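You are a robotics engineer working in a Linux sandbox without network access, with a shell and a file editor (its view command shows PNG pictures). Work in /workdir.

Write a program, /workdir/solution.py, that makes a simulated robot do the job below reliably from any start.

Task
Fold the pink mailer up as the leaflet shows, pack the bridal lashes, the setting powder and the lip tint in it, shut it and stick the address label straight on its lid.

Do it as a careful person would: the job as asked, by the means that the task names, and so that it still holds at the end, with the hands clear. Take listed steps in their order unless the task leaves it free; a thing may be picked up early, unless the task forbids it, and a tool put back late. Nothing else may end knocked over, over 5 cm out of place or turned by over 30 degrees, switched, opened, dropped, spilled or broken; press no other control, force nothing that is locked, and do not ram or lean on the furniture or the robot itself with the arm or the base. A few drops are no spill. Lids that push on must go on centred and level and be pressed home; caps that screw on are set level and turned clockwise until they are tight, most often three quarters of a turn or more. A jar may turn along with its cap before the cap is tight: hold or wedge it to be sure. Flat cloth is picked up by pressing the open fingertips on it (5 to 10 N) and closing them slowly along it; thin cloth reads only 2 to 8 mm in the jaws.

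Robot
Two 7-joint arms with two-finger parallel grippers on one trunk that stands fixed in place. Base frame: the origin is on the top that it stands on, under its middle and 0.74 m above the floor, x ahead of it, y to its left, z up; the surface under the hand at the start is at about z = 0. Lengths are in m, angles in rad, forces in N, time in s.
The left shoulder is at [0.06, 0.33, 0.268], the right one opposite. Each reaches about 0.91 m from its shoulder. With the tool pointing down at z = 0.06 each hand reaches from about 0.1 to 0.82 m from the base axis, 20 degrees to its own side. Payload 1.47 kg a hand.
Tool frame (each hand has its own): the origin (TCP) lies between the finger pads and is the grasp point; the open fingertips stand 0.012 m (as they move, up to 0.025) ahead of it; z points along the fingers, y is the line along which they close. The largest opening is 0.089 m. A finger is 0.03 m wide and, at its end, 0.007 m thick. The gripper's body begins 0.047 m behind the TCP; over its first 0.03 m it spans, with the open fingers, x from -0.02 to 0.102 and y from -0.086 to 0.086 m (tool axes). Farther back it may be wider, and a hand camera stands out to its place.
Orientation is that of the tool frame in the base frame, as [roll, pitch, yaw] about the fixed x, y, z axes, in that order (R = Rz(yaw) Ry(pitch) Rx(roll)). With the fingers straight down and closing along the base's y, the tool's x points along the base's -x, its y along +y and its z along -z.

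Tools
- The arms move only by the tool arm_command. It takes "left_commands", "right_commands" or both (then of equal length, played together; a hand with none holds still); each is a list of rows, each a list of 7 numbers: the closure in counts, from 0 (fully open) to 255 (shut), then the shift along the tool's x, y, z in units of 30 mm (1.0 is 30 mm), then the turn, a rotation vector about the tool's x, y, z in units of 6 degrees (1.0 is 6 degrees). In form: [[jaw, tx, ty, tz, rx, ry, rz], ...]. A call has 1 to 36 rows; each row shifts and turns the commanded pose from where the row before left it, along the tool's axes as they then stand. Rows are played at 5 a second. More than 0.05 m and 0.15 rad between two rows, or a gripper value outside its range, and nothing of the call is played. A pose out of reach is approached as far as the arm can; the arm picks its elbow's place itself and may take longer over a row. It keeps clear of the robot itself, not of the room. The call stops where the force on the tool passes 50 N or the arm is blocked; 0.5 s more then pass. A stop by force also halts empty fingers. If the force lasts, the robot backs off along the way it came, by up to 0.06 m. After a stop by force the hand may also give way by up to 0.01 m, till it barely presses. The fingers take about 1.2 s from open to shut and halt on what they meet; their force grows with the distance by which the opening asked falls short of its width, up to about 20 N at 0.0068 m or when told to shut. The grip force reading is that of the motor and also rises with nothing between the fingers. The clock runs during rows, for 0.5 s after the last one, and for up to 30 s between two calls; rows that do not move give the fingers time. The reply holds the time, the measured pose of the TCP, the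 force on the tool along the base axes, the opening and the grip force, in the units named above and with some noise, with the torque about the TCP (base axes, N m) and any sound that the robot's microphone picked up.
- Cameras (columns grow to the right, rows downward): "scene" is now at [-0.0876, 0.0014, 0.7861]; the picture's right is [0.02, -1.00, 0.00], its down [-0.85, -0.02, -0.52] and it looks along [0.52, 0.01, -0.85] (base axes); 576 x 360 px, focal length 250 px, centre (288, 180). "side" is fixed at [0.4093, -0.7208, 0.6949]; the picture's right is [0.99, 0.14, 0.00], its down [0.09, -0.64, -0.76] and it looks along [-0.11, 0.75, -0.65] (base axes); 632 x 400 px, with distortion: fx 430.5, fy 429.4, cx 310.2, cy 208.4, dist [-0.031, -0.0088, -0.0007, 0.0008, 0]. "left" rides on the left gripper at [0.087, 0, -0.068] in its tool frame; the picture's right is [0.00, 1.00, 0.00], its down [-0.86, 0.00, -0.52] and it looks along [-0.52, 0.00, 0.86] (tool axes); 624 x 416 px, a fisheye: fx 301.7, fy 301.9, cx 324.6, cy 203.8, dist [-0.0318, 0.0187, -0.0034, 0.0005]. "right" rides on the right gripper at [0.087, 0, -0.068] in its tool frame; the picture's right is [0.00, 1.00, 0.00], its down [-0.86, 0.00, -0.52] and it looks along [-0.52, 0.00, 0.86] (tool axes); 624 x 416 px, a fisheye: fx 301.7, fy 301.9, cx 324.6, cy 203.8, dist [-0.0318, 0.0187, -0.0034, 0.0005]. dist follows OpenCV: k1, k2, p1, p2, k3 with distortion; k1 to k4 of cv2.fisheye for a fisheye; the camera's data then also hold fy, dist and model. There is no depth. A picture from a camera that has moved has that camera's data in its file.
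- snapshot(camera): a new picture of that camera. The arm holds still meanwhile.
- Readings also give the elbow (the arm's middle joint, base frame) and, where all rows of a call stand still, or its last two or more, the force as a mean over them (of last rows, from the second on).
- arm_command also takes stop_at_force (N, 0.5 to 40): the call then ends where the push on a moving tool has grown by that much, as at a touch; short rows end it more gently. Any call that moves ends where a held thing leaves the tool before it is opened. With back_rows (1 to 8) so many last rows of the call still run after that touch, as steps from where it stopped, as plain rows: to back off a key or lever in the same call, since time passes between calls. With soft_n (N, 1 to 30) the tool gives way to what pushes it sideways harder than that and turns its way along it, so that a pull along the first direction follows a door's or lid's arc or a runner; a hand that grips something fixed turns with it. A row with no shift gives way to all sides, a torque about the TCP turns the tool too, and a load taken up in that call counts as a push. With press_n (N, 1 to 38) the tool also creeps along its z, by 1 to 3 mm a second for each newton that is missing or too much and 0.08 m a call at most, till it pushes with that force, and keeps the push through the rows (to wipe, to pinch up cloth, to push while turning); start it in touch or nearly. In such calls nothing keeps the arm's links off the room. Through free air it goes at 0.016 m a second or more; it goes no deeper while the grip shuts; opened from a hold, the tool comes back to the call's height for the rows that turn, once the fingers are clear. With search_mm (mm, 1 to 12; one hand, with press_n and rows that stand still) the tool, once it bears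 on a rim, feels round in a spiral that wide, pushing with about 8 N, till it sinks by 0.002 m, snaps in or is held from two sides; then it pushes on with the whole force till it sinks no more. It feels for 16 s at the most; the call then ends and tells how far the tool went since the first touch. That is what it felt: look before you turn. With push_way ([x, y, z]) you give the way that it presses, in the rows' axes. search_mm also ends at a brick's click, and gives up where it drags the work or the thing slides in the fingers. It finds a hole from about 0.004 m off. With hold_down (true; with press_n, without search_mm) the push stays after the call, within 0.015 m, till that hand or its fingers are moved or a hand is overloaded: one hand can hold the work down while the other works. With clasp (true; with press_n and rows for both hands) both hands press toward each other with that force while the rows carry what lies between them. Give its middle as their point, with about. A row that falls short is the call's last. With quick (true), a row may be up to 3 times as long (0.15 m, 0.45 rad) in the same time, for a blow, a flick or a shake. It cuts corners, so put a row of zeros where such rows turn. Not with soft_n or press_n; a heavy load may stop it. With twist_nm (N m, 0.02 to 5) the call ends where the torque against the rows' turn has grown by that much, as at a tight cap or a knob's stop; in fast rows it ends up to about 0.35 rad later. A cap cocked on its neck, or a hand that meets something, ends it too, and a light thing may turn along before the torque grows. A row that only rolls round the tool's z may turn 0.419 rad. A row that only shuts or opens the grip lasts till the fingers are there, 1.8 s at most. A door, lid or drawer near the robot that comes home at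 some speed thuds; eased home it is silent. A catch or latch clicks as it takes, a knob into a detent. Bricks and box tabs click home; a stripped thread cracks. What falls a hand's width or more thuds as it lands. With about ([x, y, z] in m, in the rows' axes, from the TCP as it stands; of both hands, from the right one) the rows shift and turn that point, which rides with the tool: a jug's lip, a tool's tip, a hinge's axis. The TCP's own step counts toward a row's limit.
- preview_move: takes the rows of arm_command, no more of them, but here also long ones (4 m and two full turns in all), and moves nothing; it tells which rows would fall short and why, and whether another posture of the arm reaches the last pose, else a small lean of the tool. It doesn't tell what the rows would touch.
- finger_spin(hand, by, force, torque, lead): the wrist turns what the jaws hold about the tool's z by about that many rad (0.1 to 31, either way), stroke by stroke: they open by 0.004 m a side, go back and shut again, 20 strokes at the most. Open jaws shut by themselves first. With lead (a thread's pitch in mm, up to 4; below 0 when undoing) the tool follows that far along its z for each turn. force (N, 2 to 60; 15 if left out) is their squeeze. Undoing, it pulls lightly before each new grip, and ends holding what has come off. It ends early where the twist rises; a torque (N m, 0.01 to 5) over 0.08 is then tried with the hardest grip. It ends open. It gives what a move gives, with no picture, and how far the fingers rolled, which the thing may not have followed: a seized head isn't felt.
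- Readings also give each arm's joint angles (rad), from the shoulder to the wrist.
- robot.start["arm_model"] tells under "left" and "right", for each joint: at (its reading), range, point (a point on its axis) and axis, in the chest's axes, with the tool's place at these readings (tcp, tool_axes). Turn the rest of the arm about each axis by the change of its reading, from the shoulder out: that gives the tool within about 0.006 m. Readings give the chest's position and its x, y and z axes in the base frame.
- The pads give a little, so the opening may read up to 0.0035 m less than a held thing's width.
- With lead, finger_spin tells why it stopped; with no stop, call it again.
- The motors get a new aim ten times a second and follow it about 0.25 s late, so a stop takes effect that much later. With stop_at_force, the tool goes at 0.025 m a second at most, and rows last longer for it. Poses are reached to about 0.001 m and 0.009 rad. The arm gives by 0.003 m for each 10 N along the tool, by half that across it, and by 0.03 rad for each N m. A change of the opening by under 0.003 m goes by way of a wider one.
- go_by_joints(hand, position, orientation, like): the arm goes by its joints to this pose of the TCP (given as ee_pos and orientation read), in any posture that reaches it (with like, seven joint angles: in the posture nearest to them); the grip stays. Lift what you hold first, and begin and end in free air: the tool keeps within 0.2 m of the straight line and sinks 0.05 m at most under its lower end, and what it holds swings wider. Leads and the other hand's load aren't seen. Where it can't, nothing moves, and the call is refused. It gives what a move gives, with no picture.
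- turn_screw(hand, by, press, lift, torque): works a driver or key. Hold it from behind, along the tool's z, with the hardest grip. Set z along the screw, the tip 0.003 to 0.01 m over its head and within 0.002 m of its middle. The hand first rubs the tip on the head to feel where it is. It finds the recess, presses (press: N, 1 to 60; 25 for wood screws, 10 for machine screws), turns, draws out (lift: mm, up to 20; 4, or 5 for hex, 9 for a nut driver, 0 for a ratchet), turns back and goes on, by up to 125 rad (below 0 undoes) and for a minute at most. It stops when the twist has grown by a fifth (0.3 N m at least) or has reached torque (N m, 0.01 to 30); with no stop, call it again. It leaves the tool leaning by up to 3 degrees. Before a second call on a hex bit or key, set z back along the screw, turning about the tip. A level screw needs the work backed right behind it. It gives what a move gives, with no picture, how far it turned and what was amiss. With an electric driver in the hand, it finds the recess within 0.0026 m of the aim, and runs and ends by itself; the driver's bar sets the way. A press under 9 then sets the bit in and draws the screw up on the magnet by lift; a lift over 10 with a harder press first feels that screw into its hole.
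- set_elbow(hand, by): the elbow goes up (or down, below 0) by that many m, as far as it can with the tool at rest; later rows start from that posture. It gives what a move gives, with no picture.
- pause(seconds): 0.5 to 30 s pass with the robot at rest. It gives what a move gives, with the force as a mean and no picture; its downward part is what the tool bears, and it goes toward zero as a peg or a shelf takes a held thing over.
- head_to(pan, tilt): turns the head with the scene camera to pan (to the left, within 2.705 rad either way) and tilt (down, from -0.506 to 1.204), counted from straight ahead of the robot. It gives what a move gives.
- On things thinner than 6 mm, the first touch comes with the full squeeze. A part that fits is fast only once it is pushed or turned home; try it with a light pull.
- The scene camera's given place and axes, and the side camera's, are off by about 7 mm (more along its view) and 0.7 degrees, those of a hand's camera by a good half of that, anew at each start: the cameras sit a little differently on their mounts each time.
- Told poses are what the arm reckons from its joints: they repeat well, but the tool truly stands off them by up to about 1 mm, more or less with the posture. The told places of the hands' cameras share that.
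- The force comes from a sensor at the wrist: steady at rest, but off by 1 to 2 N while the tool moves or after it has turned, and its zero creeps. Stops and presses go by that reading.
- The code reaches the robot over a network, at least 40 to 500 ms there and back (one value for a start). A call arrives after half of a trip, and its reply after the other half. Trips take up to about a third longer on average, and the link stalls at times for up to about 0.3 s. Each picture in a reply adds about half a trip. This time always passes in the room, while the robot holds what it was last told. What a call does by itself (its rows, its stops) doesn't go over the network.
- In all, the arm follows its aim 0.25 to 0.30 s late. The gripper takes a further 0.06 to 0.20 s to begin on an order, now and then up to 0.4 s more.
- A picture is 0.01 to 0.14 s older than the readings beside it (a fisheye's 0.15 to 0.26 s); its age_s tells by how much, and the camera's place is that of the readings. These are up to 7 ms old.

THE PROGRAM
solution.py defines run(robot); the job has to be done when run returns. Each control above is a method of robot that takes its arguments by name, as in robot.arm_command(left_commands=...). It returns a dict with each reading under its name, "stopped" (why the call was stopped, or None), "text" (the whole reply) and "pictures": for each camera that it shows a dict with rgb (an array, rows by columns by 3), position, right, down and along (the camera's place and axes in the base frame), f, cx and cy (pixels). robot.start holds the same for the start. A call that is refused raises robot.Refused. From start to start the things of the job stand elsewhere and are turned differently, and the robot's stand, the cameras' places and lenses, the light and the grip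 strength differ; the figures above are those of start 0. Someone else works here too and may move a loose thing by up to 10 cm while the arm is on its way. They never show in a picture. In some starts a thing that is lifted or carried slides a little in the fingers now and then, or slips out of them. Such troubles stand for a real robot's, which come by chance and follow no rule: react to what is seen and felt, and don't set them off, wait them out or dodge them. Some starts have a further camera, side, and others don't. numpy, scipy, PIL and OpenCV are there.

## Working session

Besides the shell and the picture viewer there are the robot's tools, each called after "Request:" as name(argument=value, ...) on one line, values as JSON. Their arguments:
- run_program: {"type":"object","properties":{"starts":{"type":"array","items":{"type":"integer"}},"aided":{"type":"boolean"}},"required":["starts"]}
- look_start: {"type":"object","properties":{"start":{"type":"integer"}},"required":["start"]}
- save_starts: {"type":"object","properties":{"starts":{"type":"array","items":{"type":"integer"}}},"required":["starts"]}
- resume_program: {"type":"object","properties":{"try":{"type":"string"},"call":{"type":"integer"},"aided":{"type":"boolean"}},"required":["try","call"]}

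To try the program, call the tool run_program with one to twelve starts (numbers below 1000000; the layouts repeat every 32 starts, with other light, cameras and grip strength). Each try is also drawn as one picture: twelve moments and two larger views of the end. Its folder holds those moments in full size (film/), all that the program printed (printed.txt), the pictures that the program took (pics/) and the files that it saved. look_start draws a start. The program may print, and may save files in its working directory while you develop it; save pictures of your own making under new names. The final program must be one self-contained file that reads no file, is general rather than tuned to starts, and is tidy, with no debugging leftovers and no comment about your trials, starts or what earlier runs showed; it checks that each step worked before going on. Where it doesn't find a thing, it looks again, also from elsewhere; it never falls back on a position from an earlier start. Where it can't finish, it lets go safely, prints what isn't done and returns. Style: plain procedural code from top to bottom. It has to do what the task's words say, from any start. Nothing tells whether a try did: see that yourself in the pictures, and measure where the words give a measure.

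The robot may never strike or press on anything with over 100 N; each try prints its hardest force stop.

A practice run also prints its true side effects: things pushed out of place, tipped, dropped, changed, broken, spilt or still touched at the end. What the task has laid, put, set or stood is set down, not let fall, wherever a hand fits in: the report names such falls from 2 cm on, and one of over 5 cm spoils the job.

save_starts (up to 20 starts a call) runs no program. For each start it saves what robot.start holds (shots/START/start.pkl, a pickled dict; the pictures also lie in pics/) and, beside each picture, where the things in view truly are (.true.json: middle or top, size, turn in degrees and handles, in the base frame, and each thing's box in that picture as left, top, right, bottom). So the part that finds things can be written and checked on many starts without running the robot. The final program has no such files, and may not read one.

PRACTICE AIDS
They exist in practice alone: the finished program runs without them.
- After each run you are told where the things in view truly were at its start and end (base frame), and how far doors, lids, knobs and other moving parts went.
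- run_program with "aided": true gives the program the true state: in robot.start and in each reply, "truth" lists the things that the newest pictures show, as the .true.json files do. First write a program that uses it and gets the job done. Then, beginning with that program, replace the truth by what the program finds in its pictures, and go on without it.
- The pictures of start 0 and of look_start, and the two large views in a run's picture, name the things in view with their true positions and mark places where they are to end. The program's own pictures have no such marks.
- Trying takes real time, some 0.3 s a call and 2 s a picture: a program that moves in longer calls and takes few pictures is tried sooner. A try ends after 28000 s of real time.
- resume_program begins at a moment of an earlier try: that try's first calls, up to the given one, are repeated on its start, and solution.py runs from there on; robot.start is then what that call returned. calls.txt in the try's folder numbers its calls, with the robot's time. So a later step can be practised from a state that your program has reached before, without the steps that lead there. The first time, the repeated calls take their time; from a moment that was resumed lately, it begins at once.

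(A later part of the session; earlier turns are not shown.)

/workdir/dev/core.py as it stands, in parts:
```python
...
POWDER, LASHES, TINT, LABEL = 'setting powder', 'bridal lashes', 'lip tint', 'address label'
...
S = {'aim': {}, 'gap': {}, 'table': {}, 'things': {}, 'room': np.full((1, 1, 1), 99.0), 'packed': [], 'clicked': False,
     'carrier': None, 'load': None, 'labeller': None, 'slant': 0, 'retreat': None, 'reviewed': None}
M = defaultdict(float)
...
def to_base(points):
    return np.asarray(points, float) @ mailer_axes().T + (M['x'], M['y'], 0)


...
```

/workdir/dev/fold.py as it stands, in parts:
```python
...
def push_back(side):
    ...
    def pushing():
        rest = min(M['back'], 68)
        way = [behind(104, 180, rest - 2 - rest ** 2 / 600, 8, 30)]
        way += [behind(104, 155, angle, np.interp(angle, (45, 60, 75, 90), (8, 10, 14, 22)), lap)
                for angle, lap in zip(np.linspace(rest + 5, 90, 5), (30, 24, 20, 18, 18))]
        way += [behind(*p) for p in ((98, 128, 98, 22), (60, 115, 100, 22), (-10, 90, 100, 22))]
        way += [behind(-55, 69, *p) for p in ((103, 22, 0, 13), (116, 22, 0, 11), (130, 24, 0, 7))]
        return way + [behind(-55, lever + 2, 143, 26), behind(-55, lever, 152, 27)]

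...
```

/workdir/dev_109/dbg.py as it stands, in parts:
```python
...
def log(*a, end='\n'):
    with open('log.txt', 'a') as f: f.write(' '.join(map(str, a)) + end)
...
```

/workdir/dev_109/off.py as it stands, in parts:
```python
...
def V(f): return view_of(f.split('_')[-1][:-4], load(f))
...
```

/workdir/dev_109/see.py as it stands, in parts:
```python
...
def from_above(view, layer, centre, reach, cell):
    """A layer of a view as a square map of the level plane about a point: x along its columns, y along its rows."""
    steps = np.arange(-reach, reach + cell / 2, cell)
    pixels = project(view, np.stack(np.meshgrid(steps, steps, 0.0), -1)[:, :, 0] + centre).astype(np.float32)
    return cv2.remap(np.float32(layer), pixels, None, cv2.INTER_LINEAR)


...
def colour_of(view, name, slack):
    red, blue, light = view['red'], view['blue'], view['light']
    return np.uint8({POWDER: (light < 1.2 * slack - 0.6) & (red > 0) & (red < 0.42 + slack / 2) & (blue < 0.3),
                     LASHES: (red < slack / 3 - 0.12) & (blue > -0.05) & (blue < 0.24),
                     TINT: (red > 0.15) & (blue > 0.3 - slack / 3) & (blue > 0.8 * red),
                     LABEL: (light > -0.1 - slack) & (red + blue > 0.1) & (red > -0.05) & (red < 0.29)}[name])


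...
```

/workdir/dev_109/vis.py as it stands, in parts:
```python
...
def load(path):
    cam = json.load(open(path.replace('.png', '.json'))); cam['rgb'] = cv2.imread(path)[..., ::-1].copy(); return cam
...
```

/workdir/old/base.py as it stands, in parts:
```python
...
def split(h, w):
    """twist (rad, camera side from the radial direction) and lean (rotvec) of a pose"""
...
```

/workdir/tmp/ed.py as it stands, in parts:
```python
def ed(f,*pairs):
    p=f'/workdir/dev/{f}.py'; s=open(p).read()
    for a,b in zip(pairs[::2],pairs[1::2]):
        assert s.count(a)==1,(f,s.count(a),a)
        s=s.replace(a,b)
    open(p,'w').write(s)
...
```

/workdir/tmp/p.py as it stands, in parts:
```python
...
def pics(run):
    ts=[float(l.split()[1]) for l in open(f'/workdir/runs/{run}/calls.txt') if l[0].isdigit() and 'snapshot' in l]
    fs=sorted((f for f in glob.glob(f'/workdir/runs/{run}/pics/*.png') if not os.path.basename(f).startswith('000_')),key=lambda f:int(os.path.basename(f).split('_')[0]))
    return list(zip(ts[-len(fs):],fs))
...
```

```bash
cd /workdir && cat dev/see.py dev/room.py
```

```text
# ---------------------------------------------------------------- the mailer's shape

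def panel(parent, hinge, axis, corners, mirror=False):
    """A panel of the flat blank: the panel it hangs on, its crease, and its outline on three layers of the card."""
    corners = np.array(corners + [(-x, y) for x, y in corners[::-1]] * mirror, float)
    edge = np.vstack([np.linspace(a, b, int(np.linalg.norm(b - a) // 28) + 1, endpoint=False)
                      for a, b in zip(corners, np.roll(corners, -1, 0))])
    return parent, np.r_[hinge, 1.5], np.r_[axis, 0], np.array([np.c_[edge, np.full(len(edge), z)] for z in (0.2, 1.5, 2.8)])


def blank():
    panels = {'base': panel(None, (0, 51.5), (-1, 0), [(93.3, -51.5), (93.3, 51.5)], True),
              'front': panel('base', (0, -51.5), (-1, 0), [(90, -51.5), (90, -120.3), (10, -120.3), (5, -112)], True),
              'back': panel('base', (0, 51.5), (1, 0), [(90, 51.5), (90, 120.4)], True),
              'lid': panel('back', (0, 120.4), (1, 0), [(82, 120.4), (82, 220.1)], True),
              'tuck': panel('lid', (0, 220.1), (1, 0), [(77, 220.1), (77, 262), (70.5, 275.5), (57, 282)], True)}
    for name, parent, corners in (('wing', 'lid', [(82, 122), (120, 141), (141, 165), (141, 192), (82, 212)]),
                                  ('front ear', 'front', [(90, -55.5), (135.5, -55.5), (135.5, -101), (111, -117), (90, -117)]),
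                                  ('back ear', 'back', [(90, 55.5), (135.5, 55.5), (135.5, 101), (111, 117), (90, 117)]),
                                  ('outer', 'base', [(93.3, -53), (162.3, -53), (162.3, 53), (93.3, 53)]),
                                  ('top', 'outer', [(162.3, -50), (169.3, -50), (169.3, 50), (162.3, 50)]),
                                  ('inner', 'top', [(169.3, -49.2), (236.4, -46.1), (236.4, 46.1), (169.3, 49.2)])):
        for side in SIDES:
            panels[name, side] = panel(parent if parent in panels else (parent, side), (side * corners[0][0], 0), (0, -side),
                                       [(side * x, y) for x, y in corners])
    return panels


PANELS = blank()


def folded(state):
    """Each panel's outline in the mailer's frame, with the creases bent as the state says."""
    frames, outlines = {None: (np.eye(3), np.zeros(3))}, {}
    for name, (parent, hinge, axis, outline) in PANELS.items():
        axes, origin = frames[parent]
        bent = axes @ turn(axis, state.get(name, 0))
        frames[name] = bent, origin + (axes - bent) @ hinge
        outlines[name] = outline @ bent.T + frames[name][1]
    return outlines


# ---------------------------------------------------------------- seeing

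def view_of(camera, picture):
    """A picture with its redness, blueness and brightness against the table's green, and how pink each pixel is."""
    logs = np.log(cv2.GaussianBlur(picture['rgb'].astype(np.float32), (0, 0), 0.7) + 8)
    red, blue, light = logs[..., 0] - logs[..., 1], logs[..., 2] - logs[..., 1], logs[..., 1]
    if camera not in S['table']:
        greenish = (light > 4.3) & (np.maximum(red, blue) < 0.04) & (red + blue < -0.12)
        counts, reds, blues = np.histogram2d(red[greenish], blue[greenish], 100, [(-0.4, 0.1)] * 2)
        peak = np.unravel_index(cv2.GaussianBlur(counts, (0, 0), 2).argmax(), counts.shape)
        S['table'][camera] = float(reds[peak[0]]), float(blues[peak[1]]), float(np.percentile(light[greenish], 70))
    red, blue, light = (layer - table for layer, table in zip((red, blue, light), S['table'][camera]))
    pinkness = np.minimum(red / 0.44, (red + 2 * blue) / 0.74)
    ground = (light > -1.45) & ((pinkness < 0.14) | (blue < 0.02) & (red < 0.26))
    known = cv2.morphologyEx(np.uint8(ground | (pinkness > 0.7) & (light + red > -1.3)), cv2.MORPH_OPEN, np.ones((2, 2)))
    known = cv2.morphologyEx(known, cv2.MORPH_CLOSE, np.ones((7, 7)))
    if camera in HANDS:
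        known[int(picture['cy'] + 0.55 * picture['f']):] = 0
    return dict(picture, camera=camera, red=red, blue=blue, light=light, known=np.float32(known),
                pink=np.clip((pinkness - 0.25) / 0.5, 0, 1), green=(light > -1.45) & (np.hypot(red, blue) < 0.08))


def camera_pose(view, state):
    """A view's place and axes. The state holds how far each camera sits off what is told."""
    error = np.array([state.get((view['camera'], k), 0) for k in range(6)])
    axes = np.array([view['right'], view['down'], view['along']]).T
    return 1000 * np.array(view['position']) + axes @ error[:3], axes @ turn(error[3:], 0.2)


def project(view, points, state=M):
    """The pixels of points of the base frame."""
    place, axes = camera_pose(view, state)
    seen = (points - place) @ axes
    if view.get('model') == 'fisheye':
        radius = np.hypot(seen[..., 0], seen[..., 1]) + 1e-9
        angle = np.arctan2(radius, seen[..., 2])
        scale = angle * np.polyval([*view['dist'][::-1], 1], angle ** 2) / radius
    else:
        scale = 1 / np.maximum(seen[..., 2], 1)
    return seen[..., :2] * scale[..., None] * (view['f'], view.get('fy', view['f'])) + (view['cx'], view['cy'])


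def cast(view, pixels, height):
    """Where the rays of pixels meet a level plane."""
    place, axes = camera_pose(view, M)
    flat = (pixels - np.array([view['cx'], view['cy']], float)) / (view['f'], view.get('fy', view['f']))
    if view.get('model') == 'fisheye':
        flat = cv2.fisheye.undistortPoints(flat[None], np.eye(3), np.array(view['dist'], float))[0]
    rays = np.c_[flat, np.ones(len(flat))] @ axes.T
    return place + rays * (height - place[2]) / np.minimum(rays[:, 2:], -0.05)


def from_above(view, layer, centre, reach, cell):
    """A layer of a view as a square map of the level plane about a point: x along its columns, y along its rows."""
    steps = np.arange(-reach, reach + cell / 2, cell)
    pixels = project(view, np.stack(np.meshgrid(steps, steps, 0.0), -1)[:, :, 0] + centre).astype(np.float32)
    return cv2.remap(np.float32(layer), pixels, None, cv2.INTER_LINEAR)


def silhouette(view, state):
    outlines = [layer for outline in folded(state).values() for layer in outline]
    pixels = project(view, np.vstack(outlines) @ turn('z', state['yaw']).T + (state['x'], state['y'], 0), state)
    image = np.zeros(2 * np.array(view['pink'].shape), np.uint8)
    for polygon in np.split(np.int32(np.clip(pixels, -2000, 2000) * 32 + 8.5), np.cumsum([len(o) for o in outlines])[:-1]):
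        cv2.fillPoly(image, [polygon], 255, cv2.LINE_8, 4)
    return cv2.resize(image, None, fx=0.5, fy=0.5, interpolation=cv2.INTER_AREA) / np.float32(255)


def misfit(view, state, blur):
    wrong = (silhouette(view, state) - view['pink']) * view['known']
    return cv2.GaussianBlur(cv2.resize(wrong, None, fx=1 / blur, fy=1 / blur, interpolation=cv2.INTER_AREA), (0, 0), 1).ravel()


def fit(views, doubts, blurs=(16, 8, 4, 2)):
    """Adjusts the doubted entries of M, each with its likely error, till the mailer's outline matches the views."""
    keys, firmness = list(doubts), 1 / np.array(list(doubts.values()), float) ** 2
    prior = np.array([M[key] for key in keys])
    for blur in blurs:
        for _ in range(8):
            normal, pull = np.diag(firmness), firmness * (prior - [M[key] for key in keys])
            for view in views:
                wrong = misfit(view, M, blur)
                slopes = np.zeros((len(keys), len(wrong)), np.float32)
                for k, key in enumerate(keys):
                    if key[0] not in S['table'] or key[0] == view['camera']:
                        more, less = (misfit(view, {**M, key: M[key] + step * blur}, blur) for step in (0.35, -0.35))
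                        slopes[k] = (more - less) / (0.7 * blur)
                weighed = slopes * (blur ** 3 / 4 / (1 + 40 / blur * wrong ** 2))
                normal, pull = normal + weighed @ slopes.T, pull - weighed @ wrong
            change = np.clip(np.linalg.solve(normal, pull), -1.5 * blur, 1.5 * blur)
            for key, by in zip(keys, change):
                M[key] += by
            if abs(change).max() < 0.3 * blur:
                break


def find_blank(view):
    """Sets the flat blank's place from one wide view."""
    centre, cell = np.array([220.0, 0, 3]), 6
    evidence = from_above(view, (2 * view['pink'] - 1) * view['known'], centre, 600, cell)
    matches = []
    for yaw in range(-180, 180, 5):
        shape = np.zeros((105, 105), np.float32)
        for outline in folded({}).values():
            cv2.fillPoly(shape, [np.int32((outline[0] @ turn('z', yaw).T)[:, :2] / cell + 52.5)], 1)
        _, score, _, corner = cv2.minMaxLoc(cv2.matchTemplate(evidence, 2 * shape - cv2.dilate(shape, np.ones((7, 7))), cv2.TM_CCORR))
        matches.append((score / shape.sum(), *(centre[:2] - 600 + cell * (np.array(corner) + 52)), yaw))
    score, M['x'], M['y'], M['yaw'] = max(matches)
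    return score


def colour_of(view, name, slack):
    red, blue, light = view['red'], view['blue'], view['light']
    return np.uint8({POWDER: (light < 1.2 * slack - 0.6) & (red > 0) & (red < 0.42 + slack / 2) & (blue < 0.3),
                     LASHES: (red < slack / 3 - 0.12) & (blue > -0.05) & (blue < 0.24),
                     TINT: (red > 0.15) & (blue > 0.3 - slack / 3) & (blue > 0.8 * red),
                     LABEL: (light > -0.1 - slack) & (red + blue > 0.1) & (red > -0.05) & (red < 0.29)}[name])


def shows(view, name, centre):
    return from_above(view, colour_of(view, name, 0.15), centre, SIZE[name][1] / 2, 2).mean() > 0.25


def patches(view, name, top):
    """Each patch with a thing's colour and about its size, as points of the plane of its top."""
    for slack in (-0.25, 0, 0.25):
        coloured = cv2.morphologyEx(colour_of(view, name, slack), cv2.MORPH_CLOSE, np.ones((3, 3)))
        for contour in cv2.findContours(coloured, cv2.RETR_LIST, cv2.CHAIN_APPROX_NONE)[0]:
            if cv2.contourArea(contour, oriented=True) > -60:
                continue
            rim = cast(view, contour[:, 0], top)
            if 40 < np.ptp(rim, axis=0).max() < 150:
                filled = from_above(view, cv2.drawContours(0 * coloured, [contour], 0, 1, -1), rim.mean(0), 80, 1) > 0.5
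                smooth = cv2.morphologyEx(np.uint8(filled), cv2.MORPH_OPEN, cv2.getStructuringElement(cv2.MORPH_ELLIPSE, (15, 15)))
                if smooth.any():
                    yield rim.mean(0) + np.pad(np.argwhere(smooth.T) - 80, ((0, 0), (0, 1)))


def sightings(view, name, top):
    """The likeness, top centre and yaw of each patch that may be the thing. A label has its feeder to its left."""
    for points in patches(view, name, top):
        centre, sides, yaw = cv2.minAreaRect(np.float32(points[:, :2]))
        centre, yaw = np.r_[centre, top], yaw + 90 * (sides[0] < sides[1])
        wrong = np.r_[np.sort(sides)[::-1] - SIZE[name][:2], 60 * (1 - len(points) / np.prod(sides))]
        sight = 1000 * np.array(view['position']) - centre
        likeness = np.exp(-wrong @ wrong / (90 if name == LABEL else 250)) * sight[2] / np.linalg.norm(sight)
        if name == LABEL:
            slate = (view['light'] < -0.25) & (view['blue'] > 0.05) & (view['blue'] < 0.28) & (view['red'] < 0.25)
            backing, yaw = max((from_above(view, slate, centre + 60 * heading(way + 90), 24, 4).mean(), way) for way in (yaw, yaw + 180))
            likeness *= backing
        if likeness > 0.15:
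            yield likeness, centre, yaw


def find(views, name, top, near=None):
    """The top centre and yaw of a thing as the views back them best, or None."""
    seen = [sighting for view in views for sighting in sightings(view, name, top)]
    backing = [sum(other[0] * np.exp(-np.linalg.norm(other[1] - centre) / 15) for other in seen)
               * (1 if near is None else np.exp(-np.sum((centre - near)[:2] ** 2) / 250 ** 2)) for _, centre, _ in seen]
    return seen[np.argmax(backing)][1:] if max(backing, default=0) > 0.3 else None


def look(*cameras):
    wait(0.5)
    return [view_of(camera, S['robot'].snapshot(camera=camera)['pictures'][camera]) for camera in cameras]


def bareness(views):
    """The share of the mailer's silhouette that isn't pink."""
    covered = [cv2.erode(silhouette(view, M), np.ones((4, 4))) * view['known'] for view in views]
    return sum((part * (1 - view['pink'])).sum() for part, view in zip(covered, views)) / (sum(part.sum() for part in covered) + 1)


def locate(*creases):
    """Looks where the mailer lies now and how far the named creases are bent; searches wider if it isn't as expected."""
    views, before = look(*HANDS, 'scene'), dict(M)
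    if S['packed'] and M['lid'] < 80:
        stack = to_base([(x, y, z) for x in (-56, 56) for y in (-28, 36) for z in (3, 74)])
        for view in views:
            cv2.fillConvexPoly(view['known'], cv2.convexHull(np.int32(project(view, stack))), 0)

    def wrongness(change):
        return sum((misfit(view, {**M, **change}, 4) ** 2).sum() for view in views)

    def try_out(changes):
        fit(views, {'x': 60, 'y': 60, 'yaw': 20}, (16, 8))
        best = min(changes, key=wrongness)
        if wrongness(best) < 0.8 * wrongness({}):
            M.update(best)

    for shift in [None, 0 * UP] + [70 * heading(way) for way in range(0, 360, 60)]:
        if shift is not None:
            M.clear()
            M.update(before, x=before['x'] + shift[0], y=before['y'] + shift[1])
            loose = not any(M['outer', side] for side in SIDES)
            creases = list(dict.fromkeys(['back'] * loose + ['lid', *creases]))
            if loose:
                try_out([{'base': base, 'back': back, 'lid': lid} for back in range(0, 91, 10) for lid in (-25, 0) for base in (0, back)])
        for crease in creases:
            try_out([{crease: angle} for angle in range(-70 * (crease == 'lid'), 111, 10)])
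        fit(views, {'x': 30, 'y': 30, 'yaw': 15, **{crease: 15 for crease in [*creases] + ['base'] * bool(M['base'])}}, (8, 4, 2))
        if bareness(views) < 0.045:
            return
    M.clear()
    M.update(before)
    raise Failed('the mailer does not look as it should')


# ---------------------------------------------------------------- the room on the table

def park(hand, y=None, height=130):
    """Takes a hand high up beside the mailer, with its camera on it."""
    y = M['y'] if y is None else y
    position = np.array([np.clip(M['x'], 270, 400), y + 250 * LEFTWARD[hand], 260])
    if np.linalg.norm(position - S['aim'][hand][0]) > 45:
        travel({hand: (position, tool(bearing(position - (M['x'], y, 0))), OPEN * (hand != S['labeller']))}, height)
        straighten(hand)


def review(*creases):
    """Parks the free hands and finds the mailer again."""
    for hand in HANDS:
        if hand != S['carrier']:
            park(hand)
    if S['reviewed'] is not S['reply']:
        locate(*creases)
        S['reviewed'] = S['reply']


def look_from(*stands, middle=0):
    """Views of both hands from mirrored stands (x, y, z, azimuth, pitch)."""
    views = []
    for x, y, z, azimuth, pitch in stands:
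        travel({hand: (np.array([x, middle + side * y, z], float), tool(side * azimuth, pitch), OPEN) for hand, side in zip(HANDS, SIDES)})
        views += look(*HANDS)
    return views


def search(names, views):
    """Finds things in the views, and looks from more places while one is missing."""
    for stand in ((320, 360, 250, 0, 15), (230, 560, 250, 25, 10), (250, 170, 220, -30, 0), (130, 570, 220, 70, 10), (400, 470, 220, 60, 5), None):
        missing = []
        for name in names:
            found = find(views, name, TOP[name], S['things'][TINT][0] if name == POWDER and TINT in S['things'] else None)
            if found:
                S['things'][name] = found
            else:
                missing.append(name)
        if not missing:
            return
        if stand:
            views += look_from(stand)
    raise Failed(f'the {missing[0]} was not found')


def survey():
    """Finds everything, learns how the cameras sit from the flat blank, and maps the free room."""
    views = look_from((320, 360, 250, 0, 15), (230, 560, 250, 25, 10))
    scene = look('scene')
    expect(find_blank(scene[0]) > 0.6, 'the flat mailer was not found')
    near = look_from((290, 150, 200, -25, 5), (310, 250, 260, 85, 0), middle=M['y']) + scene
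    fit(near + views[:2], {'x': 30, 'y': 30, 'yaw': 10, **{(camera, k): (4 if k < 3 else 2) * (1 if camera in HANDS else 2)
                                                           for camera in S['table'] for k in range(6)}})
    expect(bareness(near) < 0.03, 'the mailer did not lie still')
    views += near
    search((LABEL, LASHES, TINT, POWDER), views)
    map_room(views)


def map_room(views):
    """Notes where the table ends, and how far each place above it is from the nearest obstacle."""
    x, y, z = np.meshgrid(*(np.arange(low, high + 1, 10.0) for low, high in zip(ROOM_CORNER, (1100, 800, 400))), indexing='ij', sparse=True)

    def outside(name, back, length, width):
        centre, yaw = S['things'][name]
        local = (x - centre[0] + 1j * (y - centre[1])) * np.exp(-1j * np.radians(yaw))
        return np.maximum(abs(local.real) - length / 2, abs(local.imag - back) - width / 2)

    tray, feeder = outside(TINT, 0, 160, 260), outside(LABEL, 46, 120, 148)
    robot = (np.hypot(x, y) < 52) & (z < 65) | (abs(y) < 25) & (x > -30 - z / 8) & (x < np.where(z < 125, 75, 55 - z / 8))
    robot |= np.hypot(x - 60, abs(y) - 330) < np.where(z < 180, 64, 115)
    votes = sum(from_above(view, view['green'] | (silhouette(view, M) > 0), (300, 0, 0), 800, 10).T for view in views)
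    taken = ndimage.binary_opening(votes < 1.3, np.ones((4, 4)))[..., None] & ~ndimage.binary_dilation(robot[..., :1], iterations=2)
    taken &= np.minimum(tray, feeder) > 20
    far = x[(x > 330) & (taken[:, abs(y.ravel()) < 200].mean(1, keepdims=True) > 0.15) | (x > 600)].min() - 5
    if heading(M['yaw'])[1] < 0:
        # The mailer's lid points to the leaflet, which leans away from it.
        height, S['edge'] = np.maximum(55 * taken, np.minimum(28 * np.cumsum(taken & (x > far), 0), 270)), np.inf
    else:
        height, S['edge'] = 55 * (taken & (x < far - 10)), far
    solid = (z < height) | (tray < 4) & (z < 25) | (feeder < 4) & (z < 85) | robot & (z > 15)
    S['room'] = ndimage.distance_transform_edt(~solid, 10) - 5


def placed(points, places):
    """Points of the mailer's frame in the base frame, for many places (x, y, yaw) of the mailer."""
    flat = (points @ [1, 1j, 0]) * np.exp(1j * np.radians(places[..., 2:])) + places[..., :1] + 1j * places[..., 1:2]
    return np.stack(np.broadcast_arrays(flat.real, flat.imag, points[:, 2]), -1)


def hand_margin(hand, way, places, gripping=False):
    """How much reach, wrist turn and room a hand has to spare along a way that rides with the mailer."""
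    margin, twist = np.inf, LEFTWARD[hand] * 17
    for where in way:
        wrists = placed(to_mailer([wrist(where)]), places)[..., 0, :]
        out = wrists - SHOULDER[hand]
        distance, radial = np.linalg.norm(out, axis=-1), bearing(out) - places[..., 2] + M['yaw']
        wound = twist_and_lean(hand, where)[0] - radial
        twist = wound if gripping else twist + wrap(wound - twist)
        dip = np.radians(np.interp(distance, (300, 500, 660), (65, 56, 37))) - np.arcsin(out[..., 2] / distance)
        forearm = np.stack([np.cos(dip) * np.cos(np.radians(radial)), np.cos(dip) * np.sin(np.radians(radial)), -np.sin(dip)], -1)
        forearm = forearm @ where[1][:, :2]
        last_joint = abs(twist + wrap(bearing(forearm) - twist))
        dodge = np.linalg.norm(forearm, axis=-1) * np.sin(np.radians(np.clip(last_joint - 175, -90, 90)))
        turning = np.interp(LEFTWARD[hand] * twist, (-360, -163, -155, 160, 192, 197, 360), (-400, 0, 14, 14, 4, 0, -400))
        room = (clearance(placed(to_mailer(balls(where)), places)) - HAND_BALLS[:, 3]).min(-1)
        margin = np.minimum(margin, np.minimum.reduce([spare_reach(hand, wrists), turning, 13 - 45 * dodge, room]))
    return margin


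def table_margin(points, places):
    return S['edge'] - placed(np.array([(x, y, 0) for x, y in points]), places)[..., 0].max(-1)


def card_margin(bends, places):
    return np.min([clearance(placed(outline[1], places)).min(-1) for outline in folded({**M, **bends}).values()], axis=0) - 5


def way_to_room(grips, needs, pressed=((0, -15),), bends=(), facing=None):
    """The places by which the gripping hands can slide the mailer to the nearest one with room for the next step.

    There the hands can go the needed ways, the pressed points are over the table, and the card can bend.
    """
    start, facing = mailer_place(), facing or squared(M['yaw'])
    spans = (24, 22, 12 if abs(wrap(M['yaw'] - facing)) < 60 else 36)
    places = start + np.stack(np.meshgrid(*(np.arange(-n, n + 1) for n in spans), indexing='ij'), -1) * (10, 10, 5)
    passing = np.minimum.reduce([card_margin({}, places), table_margin([(0, 20)], places)]
                                + [hand_margin(hand, [where], places, True) for hand, where in grips.items()])
    askew = abs(wrap(places[..., 2] - facing))
    margin = np.minimum.reduce([passing, table_margin(pressed, places), 5 * (55 - askew), places[..., 0] - 120]
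                               + [card_margin(bend, places) for bend in bends]
                               + [hand_margin(hand, way, places) for hand, way in needs])
    # An arm that works far across the body may wind up at the shoulder.
    worker, way = needs[0]
    across = (-LEFTWARD[worker] * placed(to_mailer([wrist(where) for where in way]), places)[..., 1]).max(-1)
    margin = np.minimum(margin, 12) - np.interp(across, (10, 70), (0, 7))
    toll, cost = 1 + np.minimum(passing - 8, 0) ** 2 / 4, np.full(margin.shape, 1e6)
    cost[spans] = 0
    strides = np.linalg.norm(np.indices((3, 3, 3)) - 1, axis=0)
    for _ in range(2 * max(spans)):
        cost = np.minimum(cost, ndimage.grey_erosion(cost, structure=-strides, mode='nearest') + toll)
    worth = margin - (askew / 22) ** 2 - np.maximum(cost, cost[passing > 8].min(initial=1e6)) / 8
    cells = [np.array(np.unravel_index(worth.argmax(), cost.shape))]
    if margin[spans] > min(margin[tuple(cells[0])] - 3, 6):
        return []
    cost = np.pad(cost, 1, constant_values=1e6)
    while tuple(cells[-1]) != spans:
        around = cost[tuple(slice(k, k + 3) for k in cells[-1])] + strides
        cells.append(cells[-1] - 1 + np.unravel_index(around.argmin(), around.shape))
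    return [places[tuple(cell)] for cell in cells[::-1]]


def along(hands, path):
    """The ways of hands that ride with the mailer through a row of places."""
    return {hand: [(placed(to_mailer([position]), place)[0], turn('z', place[2] - M['yaw']) @ axes) for place in path]
            for hand, (position, axes) in S['aim'].items() if hand in hands}


def slide(hands, path):
    move(along(hands, path))
    M['x'], M['y'], M['yaw'] = path[-1]


def make_room(needs, *more, **options):
    """Slides the mailer in the carrier's grip to where the ways, each given with the side of its hand, have room."""
    hand = S['carrier']
    needs = [(hand_on(side), way) for side, way in needs]
    if M['front'] > 45:
        needs.append((partner(hand), [front_grip(-side_of(hand))]))
    path = way_to_room({hand: S['aim'][hand]}, needs, *more, **options)
    if path:
        park(partner(hand), (min if hand == 'left' else max)(place[1] for place in path))
        slide([hand], path)
        check_grip()
        review()
```

```bash
cd /workdir && cat tmp/ed.py; cat dev/off.py; cat dev/dbg.py; ls; ls runs 2>/dev/null | tail -20; cat tmp/l.sh; df -h . | tail -1
```

```text
def ed(f,*pairs):
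    p=f'/workdir/dev/{f}.py'; s=open(p).read()
    for a,b in zip(pairs[::2],pairs[1::2]):
        assert s.count(a)==1,(f,s.count(a),a)
        s=s.replace(a,b)
    open(p,'w').write(s)
def fn(f,name,text):
    import re
    p=f'/workdir/dev/{f}.py'; s=open(p).read()
    a=s.index(f'\ndef {name}(')+1; m=re.search(r'\n\n\n(?=\S)',s[a:]); b=a+m.start()+1 if m else len(s)
    open(p,'w').write(s[:a]+text.strip('\n')+'\n'+s[b:] if text else s[:a-2]+s[b:])
import sys,glob,time; sys.path.insert(0,'/workdir/dev')
from vis import load, truth
for f in ('core','see'): exec(compile(open(f'/workdir/dev/{f}.py').read(), f, 'exec'))
np.set_printoptions(precision=1,suppress=True,linewidth=170)
def V(f): return view_of(f.split('_')[-1][:-4], load(f))
def overlay(views,out='/workdir/tmp/o.png',cols=3,sc=0.8):
    ims=[]
    for v in views:
        im=v['rgb'].copy(); im[v['known']==0]//=2
        s=np.uint8(silhouette(v,M)>0.5); im[(s-cv2.erode(s,np.ones((3,3))))>0]=(255,255,0)
        I=np.zeros((416,624,3),np.uint8); I[:im.shape[0],:im.shape[1]]=im[:416,:624]; ims.append(I)
    while len(ims)%cols: ims.append(ims[0]*0)
    cv2.imwrite(out,cv2.resize(np.vstack([np.hstack(ims[k:k+cols]) for k in range(0,len(ims),cols)])[...,::-1],None,fx=sc,fy=sc,interpolation=cv2.INTER_AREA))

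import sys, pickle, traceback, time, zlib, base64
np.set_printoptions(suppress=True, precision=1, linewidth=170)
T = {}; FRESH = set(); STATES = []; LOG = []; RESUME = None; STOP = None; SPY = ()
def log(*a, end='\n'):
    with open('log.txt', 'a') as f: f.write(' '.join(map(str, a)) + end)
def fm(v, d=1): return ','.join(f'{round(float(x), d) + 0:g}' for x in v)
def short(n): return ''.join(w[0] for w in n.split())
def where_from(k=4):
    f = sys._getframe(1); names = []
    while f:
        if f.f_code.co_name not in ('play', 'move', 'expect', 'call', 'nudge', 'attempt', 'run'): names.append(f'{f.f_code.co_name}:{f.f_lineno}')
        f = f.f_back
    return ' '.join(names[:k])
def take(r):
    for t in r.get('truth') or []:
        n = t['name'].replace('pink mailer ', ''); T[n] = t; FRESH.add(n)
class Proxy:
    def __init__(s, r): s.r = r; s.start = r.start; s.Refused = r.Refused
    def __getattr__(s, n):
        def call(**k):
            try: r = getattr(s.r, n)(**k)
            except s.Refused as e: log('  REFUSED', n, e, where_from()); raise
            if n != 'snapshot': FRESH.clear()
            take(r)
            if n == 'set_elbow': log('  elbow', f"t{r['time_s']:.0f}", k['hand'], fm(np.degrees(S['reply'][k['hand'] + '_joint angles']), 0), '->', fm(np.degrees(r[k['hand'] + '_joint angles']), 0))
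            odd = [l for l in r.get('text', '').split('\n') if any(w in l for w in ('out of reach', 'limit', 'blocked', 'heard', 'stopped in')) and 'stop_at_force' not in k and n != 'set_elbow']
            if odd: log(f"   ! t{r.get('time_s', 0):.0f}", ' | '.join(odd).replace('; the commanded pose is now the measured one', '')[:200], where_from(2))
            return r
        return call
def snap(*cams):
    for c in cams:
        if c in CAMS: S['robot'].snapshot(camera=c)
def tip(h, spot=TIP):
    p, R = pose(h); return to_mailer(p + R @ np.array(spot, float))
NAMES = {'front wall': 'front', 'back wall': 'back', 'lid': 'lid', 'tuck flap': 'tuck',
         **{f'{w} {a}': (b, s) for w, s in (('left', -1), ('right', 1)) for a, b in (('front ear', 'front ear'), ('back ear', 'back ear'), ('outer wall', 'outer'), ('wall top', 'top'), ('inner wall', 'inner'), ('lid wing', 'wing'))}}
def state():
    s = ' '.join(f"{short(n)}={T[n]['now']:.0f}/{M[k]:.0f}" for n, k in NAMES.items() if n in FRESH and (abs(T[n]['now'] - M[k]) > 3.5 or isinstance(k, str) and abs(M[k]) > 3))
    if 'pink mailer' in FRESH:
        m = T['pink mailer']; s += f" d={fm(to_mailer(1000 * np.array(m['centre']))[:2])},{wrap(m['yaw'] - M['yaw']):.1f}" + (f" tilt={m['tilt']}" if m['tilt'] else '')
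    return s
def check(tag='', hands=HANDS):
    log(f"  {tag} t{S['reply']['time_s']:.0f}", *[f"{h[0].upper()}({fm(tip(h), 0)})F({fm(force(h) @ mailer_axes(), 0)})o{opening(h):.1f}" for h in hands], state())
_locate, _expect, _attempt, _play, _run, _find, _bare, _plan, _survey = locate, expect, attempt, play, run, find, bareness, plan, survey
def bareness(v):
    S['bare'] = _bare(v); return S['bare']
def locate(*c):
    t = time.process_time(); before = dict(M)
    try: _locate(*c)
    finally:
        log(f"  loc t{S['reply']['time_s']:.0f} ({fm([M['x'], M['y'], M['yaw']], 0)})", state(), f"b{100 * S['bare']:.1f} {time.process_time() - t:.0f}s")
        LOG.append(dict(kind='loc', t=S['reply']['time_s'], before=before, after=dict(M), creases=c, truth={n: T[n] for n in FRESH}))
def find(views, name, top, near=None):
    r = _find(views, name, top, near)
    log('  find', name[:6], r and (fm([*r[0][:2], r[1]], 0), name in T and fm([*(r[0] - 1000 * np.array(T[name]['centre']))[:2], wrap(r[1] - T[name]['yaw'], 90), T[name]['tilt']])))
    return r
_line = label_line
def label_line(*a):
    r = _line(*a); t = T.get(LABEL)
    log('  line', fm(r), t and (fm([*to_mailer(1000 * np.array(t['centre'])), wrap(t['yaw'] - M['yaw'], 180), t['tilt']]), t['foot_top_z']), state()); return r
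def expect(c, trouble):
    if not c: log('  FAIL', trouble, where_from(2)); snap('scene', 'side'); check('at fail')
    _expect(c, trouble)
def attempt(aim, *a):
    if STOP and aim.startswith(STOP): snap('scene', 'side'); check('stop'); raise KeyboardInterrupt
    log(f"# {aim} t{S['reply']['time_s']:.1f}")
    STATES.append((aim, S['reply']['time_s'], zlib.compress(pickle.dumps(({k: (np.float16(np.minimum(v, 90)) if k == 'room' else v) for k, v in S.items() if k not in ('robot', 'reply', 'reviewed')}, dict(M))))))
    return _attempt(aim, *a)
SLOW = ()
def play(ways, step=45.0, **options):
    if not options and where_from(1).split(':')[0] in SLOW and len(ways) == 1 and len(*ways.values()) > 1:
        (h, way), = ways.items()
        for w in way:
            if not _play({h: [w]}, step): return False
            snap('side' if 'side' in CAMS else 'scene', partner(h)); check(where_from(1), (h,))
        return True
    before = {h: (S['aim'][h], list(S['reply'][h + '_joint angles'])) for h in ways}
    ok = _play(ways, step, **options); at_ = where_from()
    for h, way in ways.items():
        LOG.append(dict(kind='play', hand=h, q0=before[h][1], q1=list(S['reply'][h + '_joint angles']), ok=ok, t=S['reply']['time_s'], F=force(h), at=at_, tip=tip(h), opening=opening(h),
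                        path=[before[h][0]] + way))
    if any(n + ':' in at_ for n in SPY): snap('side' if 'side' in CAMS else 'scene'); check(at_.split()[0])
    return ok
def survey():
    if not RESUME: return _survey()
    s, m = pickle.loads(zlib.decompress(base64.b64decode(RESUME[1]))); S.update(s); S['room'] = S['room'].astype(float); M.update(m)
def plan():
    if RESUME: yaw, M['yaw'] = M['yaw'], (90 if np.isfinite(S['edge']) else -90)
    steps = _plan()
    if RESUME: M['yaw'] = yaw
    while RESUME and not steps[0][0].startswith(RESUME[0]): steps.pop(0)
    return steps
def run(robot):
    global CAMS
    take(robot.start); CAMS = list(robot.start['pictures']) if not RESUME else RESUME[2]
    robot = Proxy(robot)
    if 'left_ee_pos' not in robot.start: robot.start = robot.pause(seconds=0.5)
    try: _run(robot)
    except KeyboardInterrupt: pass
    except Exception: log(traceback.format_exc()); raise
    finally: pickle.dump((LOG, STATES), open('log.pkl', 'wb'))
__pycache__
dev
dev_091
dev_096
dev_099
dev_101
dev_109
old
pics
runs
shots
solution.py
start0
tmp
101_start55
102_start26
103_start26
104_start26
105_start55
106_start55
107_start55
108_start55
109_start33
109_start39
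109_start44
109_start47
109_start48
109_start51
109_start61
109_start62
109_start63
109_start73
109_start75
109_start87
#!/bin/bash
# l.sh RUN [n]: troubles of each start of a run
for d in /workdir/runs/$1_start*; do echo "=== ${d##*/}"; awk '/^#/{h=$0;next} /!.*click|left the tool|travel:282/{next} /!|FAIL|at fail|REFUSED|Error/{if(h)print h;h="";print}' $d/log.txt | sed 's/, approached as far as the arm can: row [0-9]*//; s/ (the readings are from after the stop)//; s/<module>:74//; s/the force on the tool passed its limit at/force/' | cut -c1-200 | head -${2:-8}; grep "^label\|^The mailer" $d/printed.txt; done
/dev/vda        252G  5.7G   76G   7% /
```

```bash
cd /workdir && cat > tmp/e.py <<'E'
exec(open('tmp/ed.py').read())
ed('fold',"rest = min(M['back'], 68)","rest = min(M['back'] + 0.6 * min(M['lid'], 0), 68)")
E
python3 tmp/e.py; grep -A12 "pack the setting" runs/109_start33/log.txt; ls runs/109_start33/pics | wc -l; cat tmp/p.py; head -3 runs/109_start33/calls.txt; cat dev/vis.py | head -30; grep -h -A1 "raise the back wall" runs/109_*/log.txt | grep loc | cut -c1-120;  grep -h -B1 "raise the back wall" runs/109_*/log.txt | grep loc | cut -c1-120
```

```text
# pack the setting powder t357.8
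  loc t364 (435,-76,98) lwt=94/90 d=0.2,-0.3,0.0 b0.4 0s
  elbow t369 right 29,-68,-40,161,-37,82,36 -> -2,-54,-16,163,-14,70,13
  find settin ('223,-384,90', '4.3,-3.4,1,0')
  find settin ('226,-380,180', '7.1,0.5,1,0')
  find settin None
# pack the bridal lashes t389.1
  loc t394 (435,-76,98) lwt=94/90 d=0.4,-0.5,0.1 b0.4 0s
  find bridal ('376,-384,90', '1,-0.7,1,0')
  find bridal ('376,-384,90', '1,-0.8,1,0')
  find bridal ('428,-76,96', '-2,2.3,-0.7,1')
# pack the lip tint t421.9
  loc t430 (433,-77,98) lwt=94/90 d=0.8,-0.7,0.1 b0.4 1s
202
# p.py cols scale RUN:t0-t1:cams[:x0,y0,x1,y1] ...   montage of a run's pictures by time -> tmp/o.png
import sys,glob,os,cv2,numpy as np
def pics(run):
    ts=[float(l.split()[1]) for l in open(f'/workdir/runs/{run}/calls.txt') if l[0].isdigit() and 'snapshot' in l]
    fs=sorted((f for f in glob.glob(f'/workdir/runs/{run}/pics/*.png') if not os.path.basename(f).startswith('000_')),key=lambda f:int(os.path.basename(f).split('_')[0]))
    return list(zip(ts[-len(fs):],fs))
if __name__=='__main__':
    if os.path.exists('/workdir/tmp/o.png'): os.remove('/workdir/tmp/o.png')
    cols,sc=int(sys.argv[1]),float(sys.argv[2]); ims=[]
    for a in sys.argv[3:]:
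        run,span,cams,*crop=a.split(':'); t0,t1=map(float,span.split('-'))
        for t,f in pics(run):
            cam=f.split('_')[-1][:-4]
            if t0<=t<=t1 and cam in cams:
                im=cv2.imread(f)
                if crop: x0,y0,x1,y1=map(int,crop[0].split(',')); im=im[y0:y1,x0:x1]
                im=cv2.resize(im,None,fx=sc,fy=sc,interpolation=cv2.INTER_CUBIC if sc>1 else cv2.INTER_AREA)
                cv2.putText(im,f"{run.split('start')[1]} {t:.0f}s {os.path.basename(f)[:-4]}",(4,14),0,0.45,(0,255,255),1); ims.append(im)
    H=max(i.shape[0] for i in ims);W=max(i.shape[1] for i in ims); cols=min(cols,len(ims))
    M=np.zeros(((len(ims)+cols-1)//cols*H,cols*W,3),np.uint8)
    for k,i in enumerate(ims): M[k//cols*H:k//cols*H+i.shape[0],k%cols*W:k%cols*W+i.shape[1]]=i
    cv2.imwrite('/workdir/tmp/o.png',M); print(len(ims),M.shape)
1 6.0 s arm_command
2 7.1 s pause
3 7.2 s snapshot
import numpy as np, cv2, json, glob, pickle
def project(cam, P):
    d = np.asarray(P, float) - cam['position']
    x, y, z = d @ np.array(cam['right']), d @ np.array(cam['down']), d @ np.array(cam['along'])
    if cam.get('model') == 'fisheye':
        r = np.hypot(x, y) + 1e-12
        t = np.arctan2(r, z); k = cam['dist']
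        s = t * (1 + k[0]*t**2 + k[1]*t**4 + k[2]*t**6 + k[3]*t**8) / r
        u, v = x*s, y*s
    else:
        z = np.maximum(z, 1e-3); u, v = x/z, y/z
        if 'dist' in cam:
            k1,k2,p1,p2,k3 = cam['dist']; r2 = np.minimum(u*u+v*v, 2); g = 1+k1*r2+k2*r2**2+k3*r2**3
            u, v = u*g+2*p1*u*v+p2*(r2+2*u*u), v*g+p1*(r2+2*v*v)+2*p2*u*v
    return np.stack([cam['f']*u+cam['cx'], cam.get('fy', cam['f'])*v+cam['cy']], -1)
def load(path):
    cam = json.load(open(path.replace('.png', '.json'))); cam['rgb'] = cv2.imread(path)[..., ::-1].copy(); return cam
def truth(s):
    T = {}
    for f in glob.glob(f'/workdir/shots/{s}/pics/*.true.json'):
        for t in json.load(open(f))['things']: T[t['name']] = t
    return T
def rect(cam, c, yaw, xr, yr, z, px):
    a = np.radians(yaw)
    X, Y = np.meshgrid(np.arange(xr[0], xr[1], 1/px), np.arange(yr[1], yr[0], -1/px))
    P = np.stack([c[0]+(X*np.cos(a)-Y*np.sin(a))/1000, c[1]+(X*np.sin(a)+Y*np.cos(a))/1000, X*0+z/1000], -1)
    uv = project(cam, P).astype(np.float32)
    return cv2.remap(cam['rgb'], uv[..., 0], uv[..., 1], cv2.INTER_CUBIC)
from scipy.ndimage import map_coordinates, gaussian_filter1d
from scipy.optimize import least_squares
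  loc t118 (371,-34,87) fw=90/90 bw=28/28 d=1.1,0.4,-0.4 b0.4 0s
  loc t289 (283,95,-77)  d=0.8,-0.7,0.0 b0.2 0s
  loc t125 (369,52,94) fw=90/90 bw=28/29 d=2.2,-0.9,0.4 b0.4 0s
  loc t121 (371,52,93) fw=90/90 bw=28/28 d=1.2,-0.3,-0.0 b0.3 0s
  loc t281 (268,72,-84)  d=0,0,-0.3 b0.2 0s
  loc t283 (268,93,-73) tf=6/8 d=1,-0.4,-0.1 b0.7 0s
  loc t274 (275,-88,-107) tf=6/9 d=0.4,-1,0.1 b0.2 0s
  loc t133 (370,-35,82) fw=90/90 bw=28/27 d=0.4,0.7,-0.4 b0.4 0s
  loc t142 (401,54,115) fw=90/90 bw=28/28 d=0.8,0.5,0.0 b0.4 0s
  loc t279 (270,-84,-101)  d=-0.9,0.5,0.0 b0.2 0s
  loc t279 (251,-77,-107) tf=6/8 d=0.5,-0.3,0.0 b0.3 0s
  loc t268 (249,-77,-103) tf=6/-0 d=0.2,-0.9,0.2 b0.5 0s
```

```bash
cd /workdir && cat > tmp/t1.py <<'E'
import sys,pickle,zlib
exec(open('/workdir/dev/off.py').read())
sys.path.insert(0,'/workdir/tmp'); from p import pics
ims=[]
for d in sorted(glob.glob('/workdir/runs/109_*'))+sorted(glob.glob('/workdir/runs/101_*')):
    run=d.split('/')[-1]
    LOG,ST=pickle.load(open(d+'/log.pkl','rb'))
    st={a:(t,b) for a,t,b in ST}
    if 'pack the bridal lashes' not in st: continue
    t0=st['pack the setting powder'][0]; t1,b=st['pack the bridal lashes']
    s,m=pickle.loads(zlib.decompress(b)); S.update(s); M.clear(); M.update(m)
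    out=[]
    P=[(t,f) for t,f in pics(run) if t0-4<=t<=t1+.2]
    for t,f in P[:3]+P[-2:]:
        v=V(f)
        out.append(v['camera'][0]+' '+','.join(f"{from_above(v, colour_of(v, POWDER, 0.15), to_base((x,4,20)), 28, 2).mean():.2f}" for x in (-40,0,40))+f" p{from_above(v, v['pink'], to_base((0,4,20)), 28, 2).mean():.2f}")
    im=v['rgb'].copy(); c=colour_of(v,POWDER,0.15); im2=im.copy(); im2[c>0]=(255,255,0); ims.append(np.hstack([im[60:380,130:520],im2[60:380,130:520]]))
    print(run,' | '.join(out))
cv2.imwrite('/workdir/tmp/o.png',cv2.resize(np.vstack([np.hstack(ims[k:k+2]) for k in (0,2,4)])[...,::-1],None,fx=.7,fy=.7,interpolation=cv2.INTER_AREA))
E
python3 tmp/t1.py
```

```text
109_start33 l 0.60,0.33,0.40 p1.00 | r 0.53,0.10,0.22 p1.00 | s 0.76,0.46,0.22 p0.97 | r 0.54,0.35,0.41 p0.98 | r 0.51,0.46,0.37 p0.29
109_start39 l 0.36,0.09,0.19 p1.00 | r 0.44,0.03,0.33 p1.00 | s 0.56,0.11,0.00 p0.98 | l 0.97,0.83,0.42 p0.72 | l 0.95,0.77,0.41 p0.32
109_start44 l 0.67,0.28,0.36 p1.00 | r 0.53,0.08,0.24 p1.00 | s 0.71,0.42,0.27 p0.95 | r 0.53,0.31,0.39 p0.98 | r 0.58,0.37,0.36 p0.29
109_start47 l 0.78,0.24,0.34 p1.00 | r 0.51,0.30,0.32 p1.00 | s 0.81,0.62,0.55 p0.94 | r 0.47,0.45,0.42 p0.97 | r 0.53,0.30,0.37 p0.32
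109_start48 l 0.65,0.03,0.12 p1.00 | r 0.87,0.36,0.43 p1.00 | s 0.44,0.26,0.00 p0.90 | l 0.44,0.44,0.14 p1.00 | l 0.41,0.81,0.30 p0.31
109_start51 l 0.21,0.01,0.06 p1.00 | r 0.72,0.19,0.43 p1.00 | s 0.38,0.30,0.00 p0.89 | l 0.00,0.00,0.00 p0.00 | l 0.29,0.41,0.17 p0.92
109_start61 l 0.39,0.09,0.23 p1.00 | r 0.06,0.07,0.14 p1.00 | s 0.09,0.41,0.47 p0.88 | l 0.35,0.55,0.26 p1.00 | l 0.38,0.77,0.39 p0.27
109_start62 l 0.74,0.25,0.34 p1.00 | r 0.50,0.14,0.25 p1.00 | s 0.68,0.25,0.29 p0.98 | r 0.61,0.54,0.45 p0.99 | r 0.66,0.39,0.48 p0.32
109_start63 l 0.40,0.22,0.38 p1.00 | r 0.47,0.01,0.11 p1.00 | s 0.86,0.80,0.66 p0.93 | r 0.38,0.44,0.25 p0.92 | r 0.47,0.42,0.18 p0.25
109_start73 l 0.39,0.12,0.34 p1.00 | r 0.07,0.10,0.25 p1.00 | s 0.04,0.43,0.56 p0.89 | l 0.46,0.56,0.14 p1.00 | l 0.34,0.73,0.30 p0.27
101_start11 l 0.27,0.23,0.50 p1.00 | r 0.03,0.05,0.11 p1.00 | s 0.07,0.22,0.68 p1.00 | l 0.00,0.00,0.00 p0.00 | l 0.21,0.37,0.09 p1.00
101_start14 l 0.75,0.27,0.33 p1.00 | r 0.62,0.28,0.32 p1.00 | s 0.50,0.07,0.09 p0.99 | r 0.00,0.00,0.00 p0.00 | r 0.76,0.60,0.47 p0.96
101_start15 l 0.68,0.17,0.35 p1.00 | r 0.40,0.18,0.24 p1.00 | s 0.57,0.30,0.30 p0.98 | r 0.29,0.20,0.44 p0.98 | r 0.49,0.23,0.35 p0.30
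101_start17 l 0.64,0.12,0.24 p1.00 | r 0.46,0.31,0.35 p1.00 | s 0.41,0.04,0.07 p0.99 | r 0.84,0.77,0.50 p0.92 | r 0.60,0.40,0.56 p0.25
101_start26 l 0.58,0.18,0.26 p1.00 | r 0.47,0.04,0.15 p1.00 | s 0.43,0.05,0.10 p0.99 | r 0.59,0.39,0.23 p0.99 | r 0.67,0.41,0.35 p0.28
101_start28 l 0.76,0.50,0.49 p1.00 | r 0.51,0.07,0.18 p1.00 | s 0.70,0.34,0.21 p0.97 | r 0.31,0.44,0.52 p0.95 | r 0.59,0.44,0.44 p0.27
101_start30 l 0.60,0.34,0.21 p1.00 | r 0.38,0.07,0.15 p1.00 | s 0.51,0.10,0.12 p1.00 | r 0.75,0.62,0.37 p0.99 | r 0.74,0.76,0.50 p0.37
101_start31 l 0.42,0.18,0.37 p1.00 | r 0.39,0.11,0.18 p1.00 | s 0.80,0.70,0.51 p0.97 | r 0.41,0.38,0.32 p0.95 | r 0.53,0.47,0.22 p0.25
101_start38 l 0.15,0.03,0.09 p1.00 | r 0.61,0.11,0.45 p1.00 | s 0.37,0.34,0.00 p0.85 | l 0.00,0.00,0.00 p0.00 | l 0.45,0.61,0.35 p0.94
101_start41 l 0.38,0.09,0.21 p1.00 | r 0.08,0.10,0.14 p1.00 | s 0.06,0.46,0.56 p0.89 | l 0.26,0.33,0.08 p1.00 | l 0.33,0.76,0.28 p0.28
101_start52 l 0.44,0.23,0.47 p1.00 | r 0.98,0.34,0.14 p0.97 | s 0.34,0.06,0.02 p1.00 | r 0.00,0.00,0.00 p0.00 | r 0.39,0.32,0.27 p1.00
```

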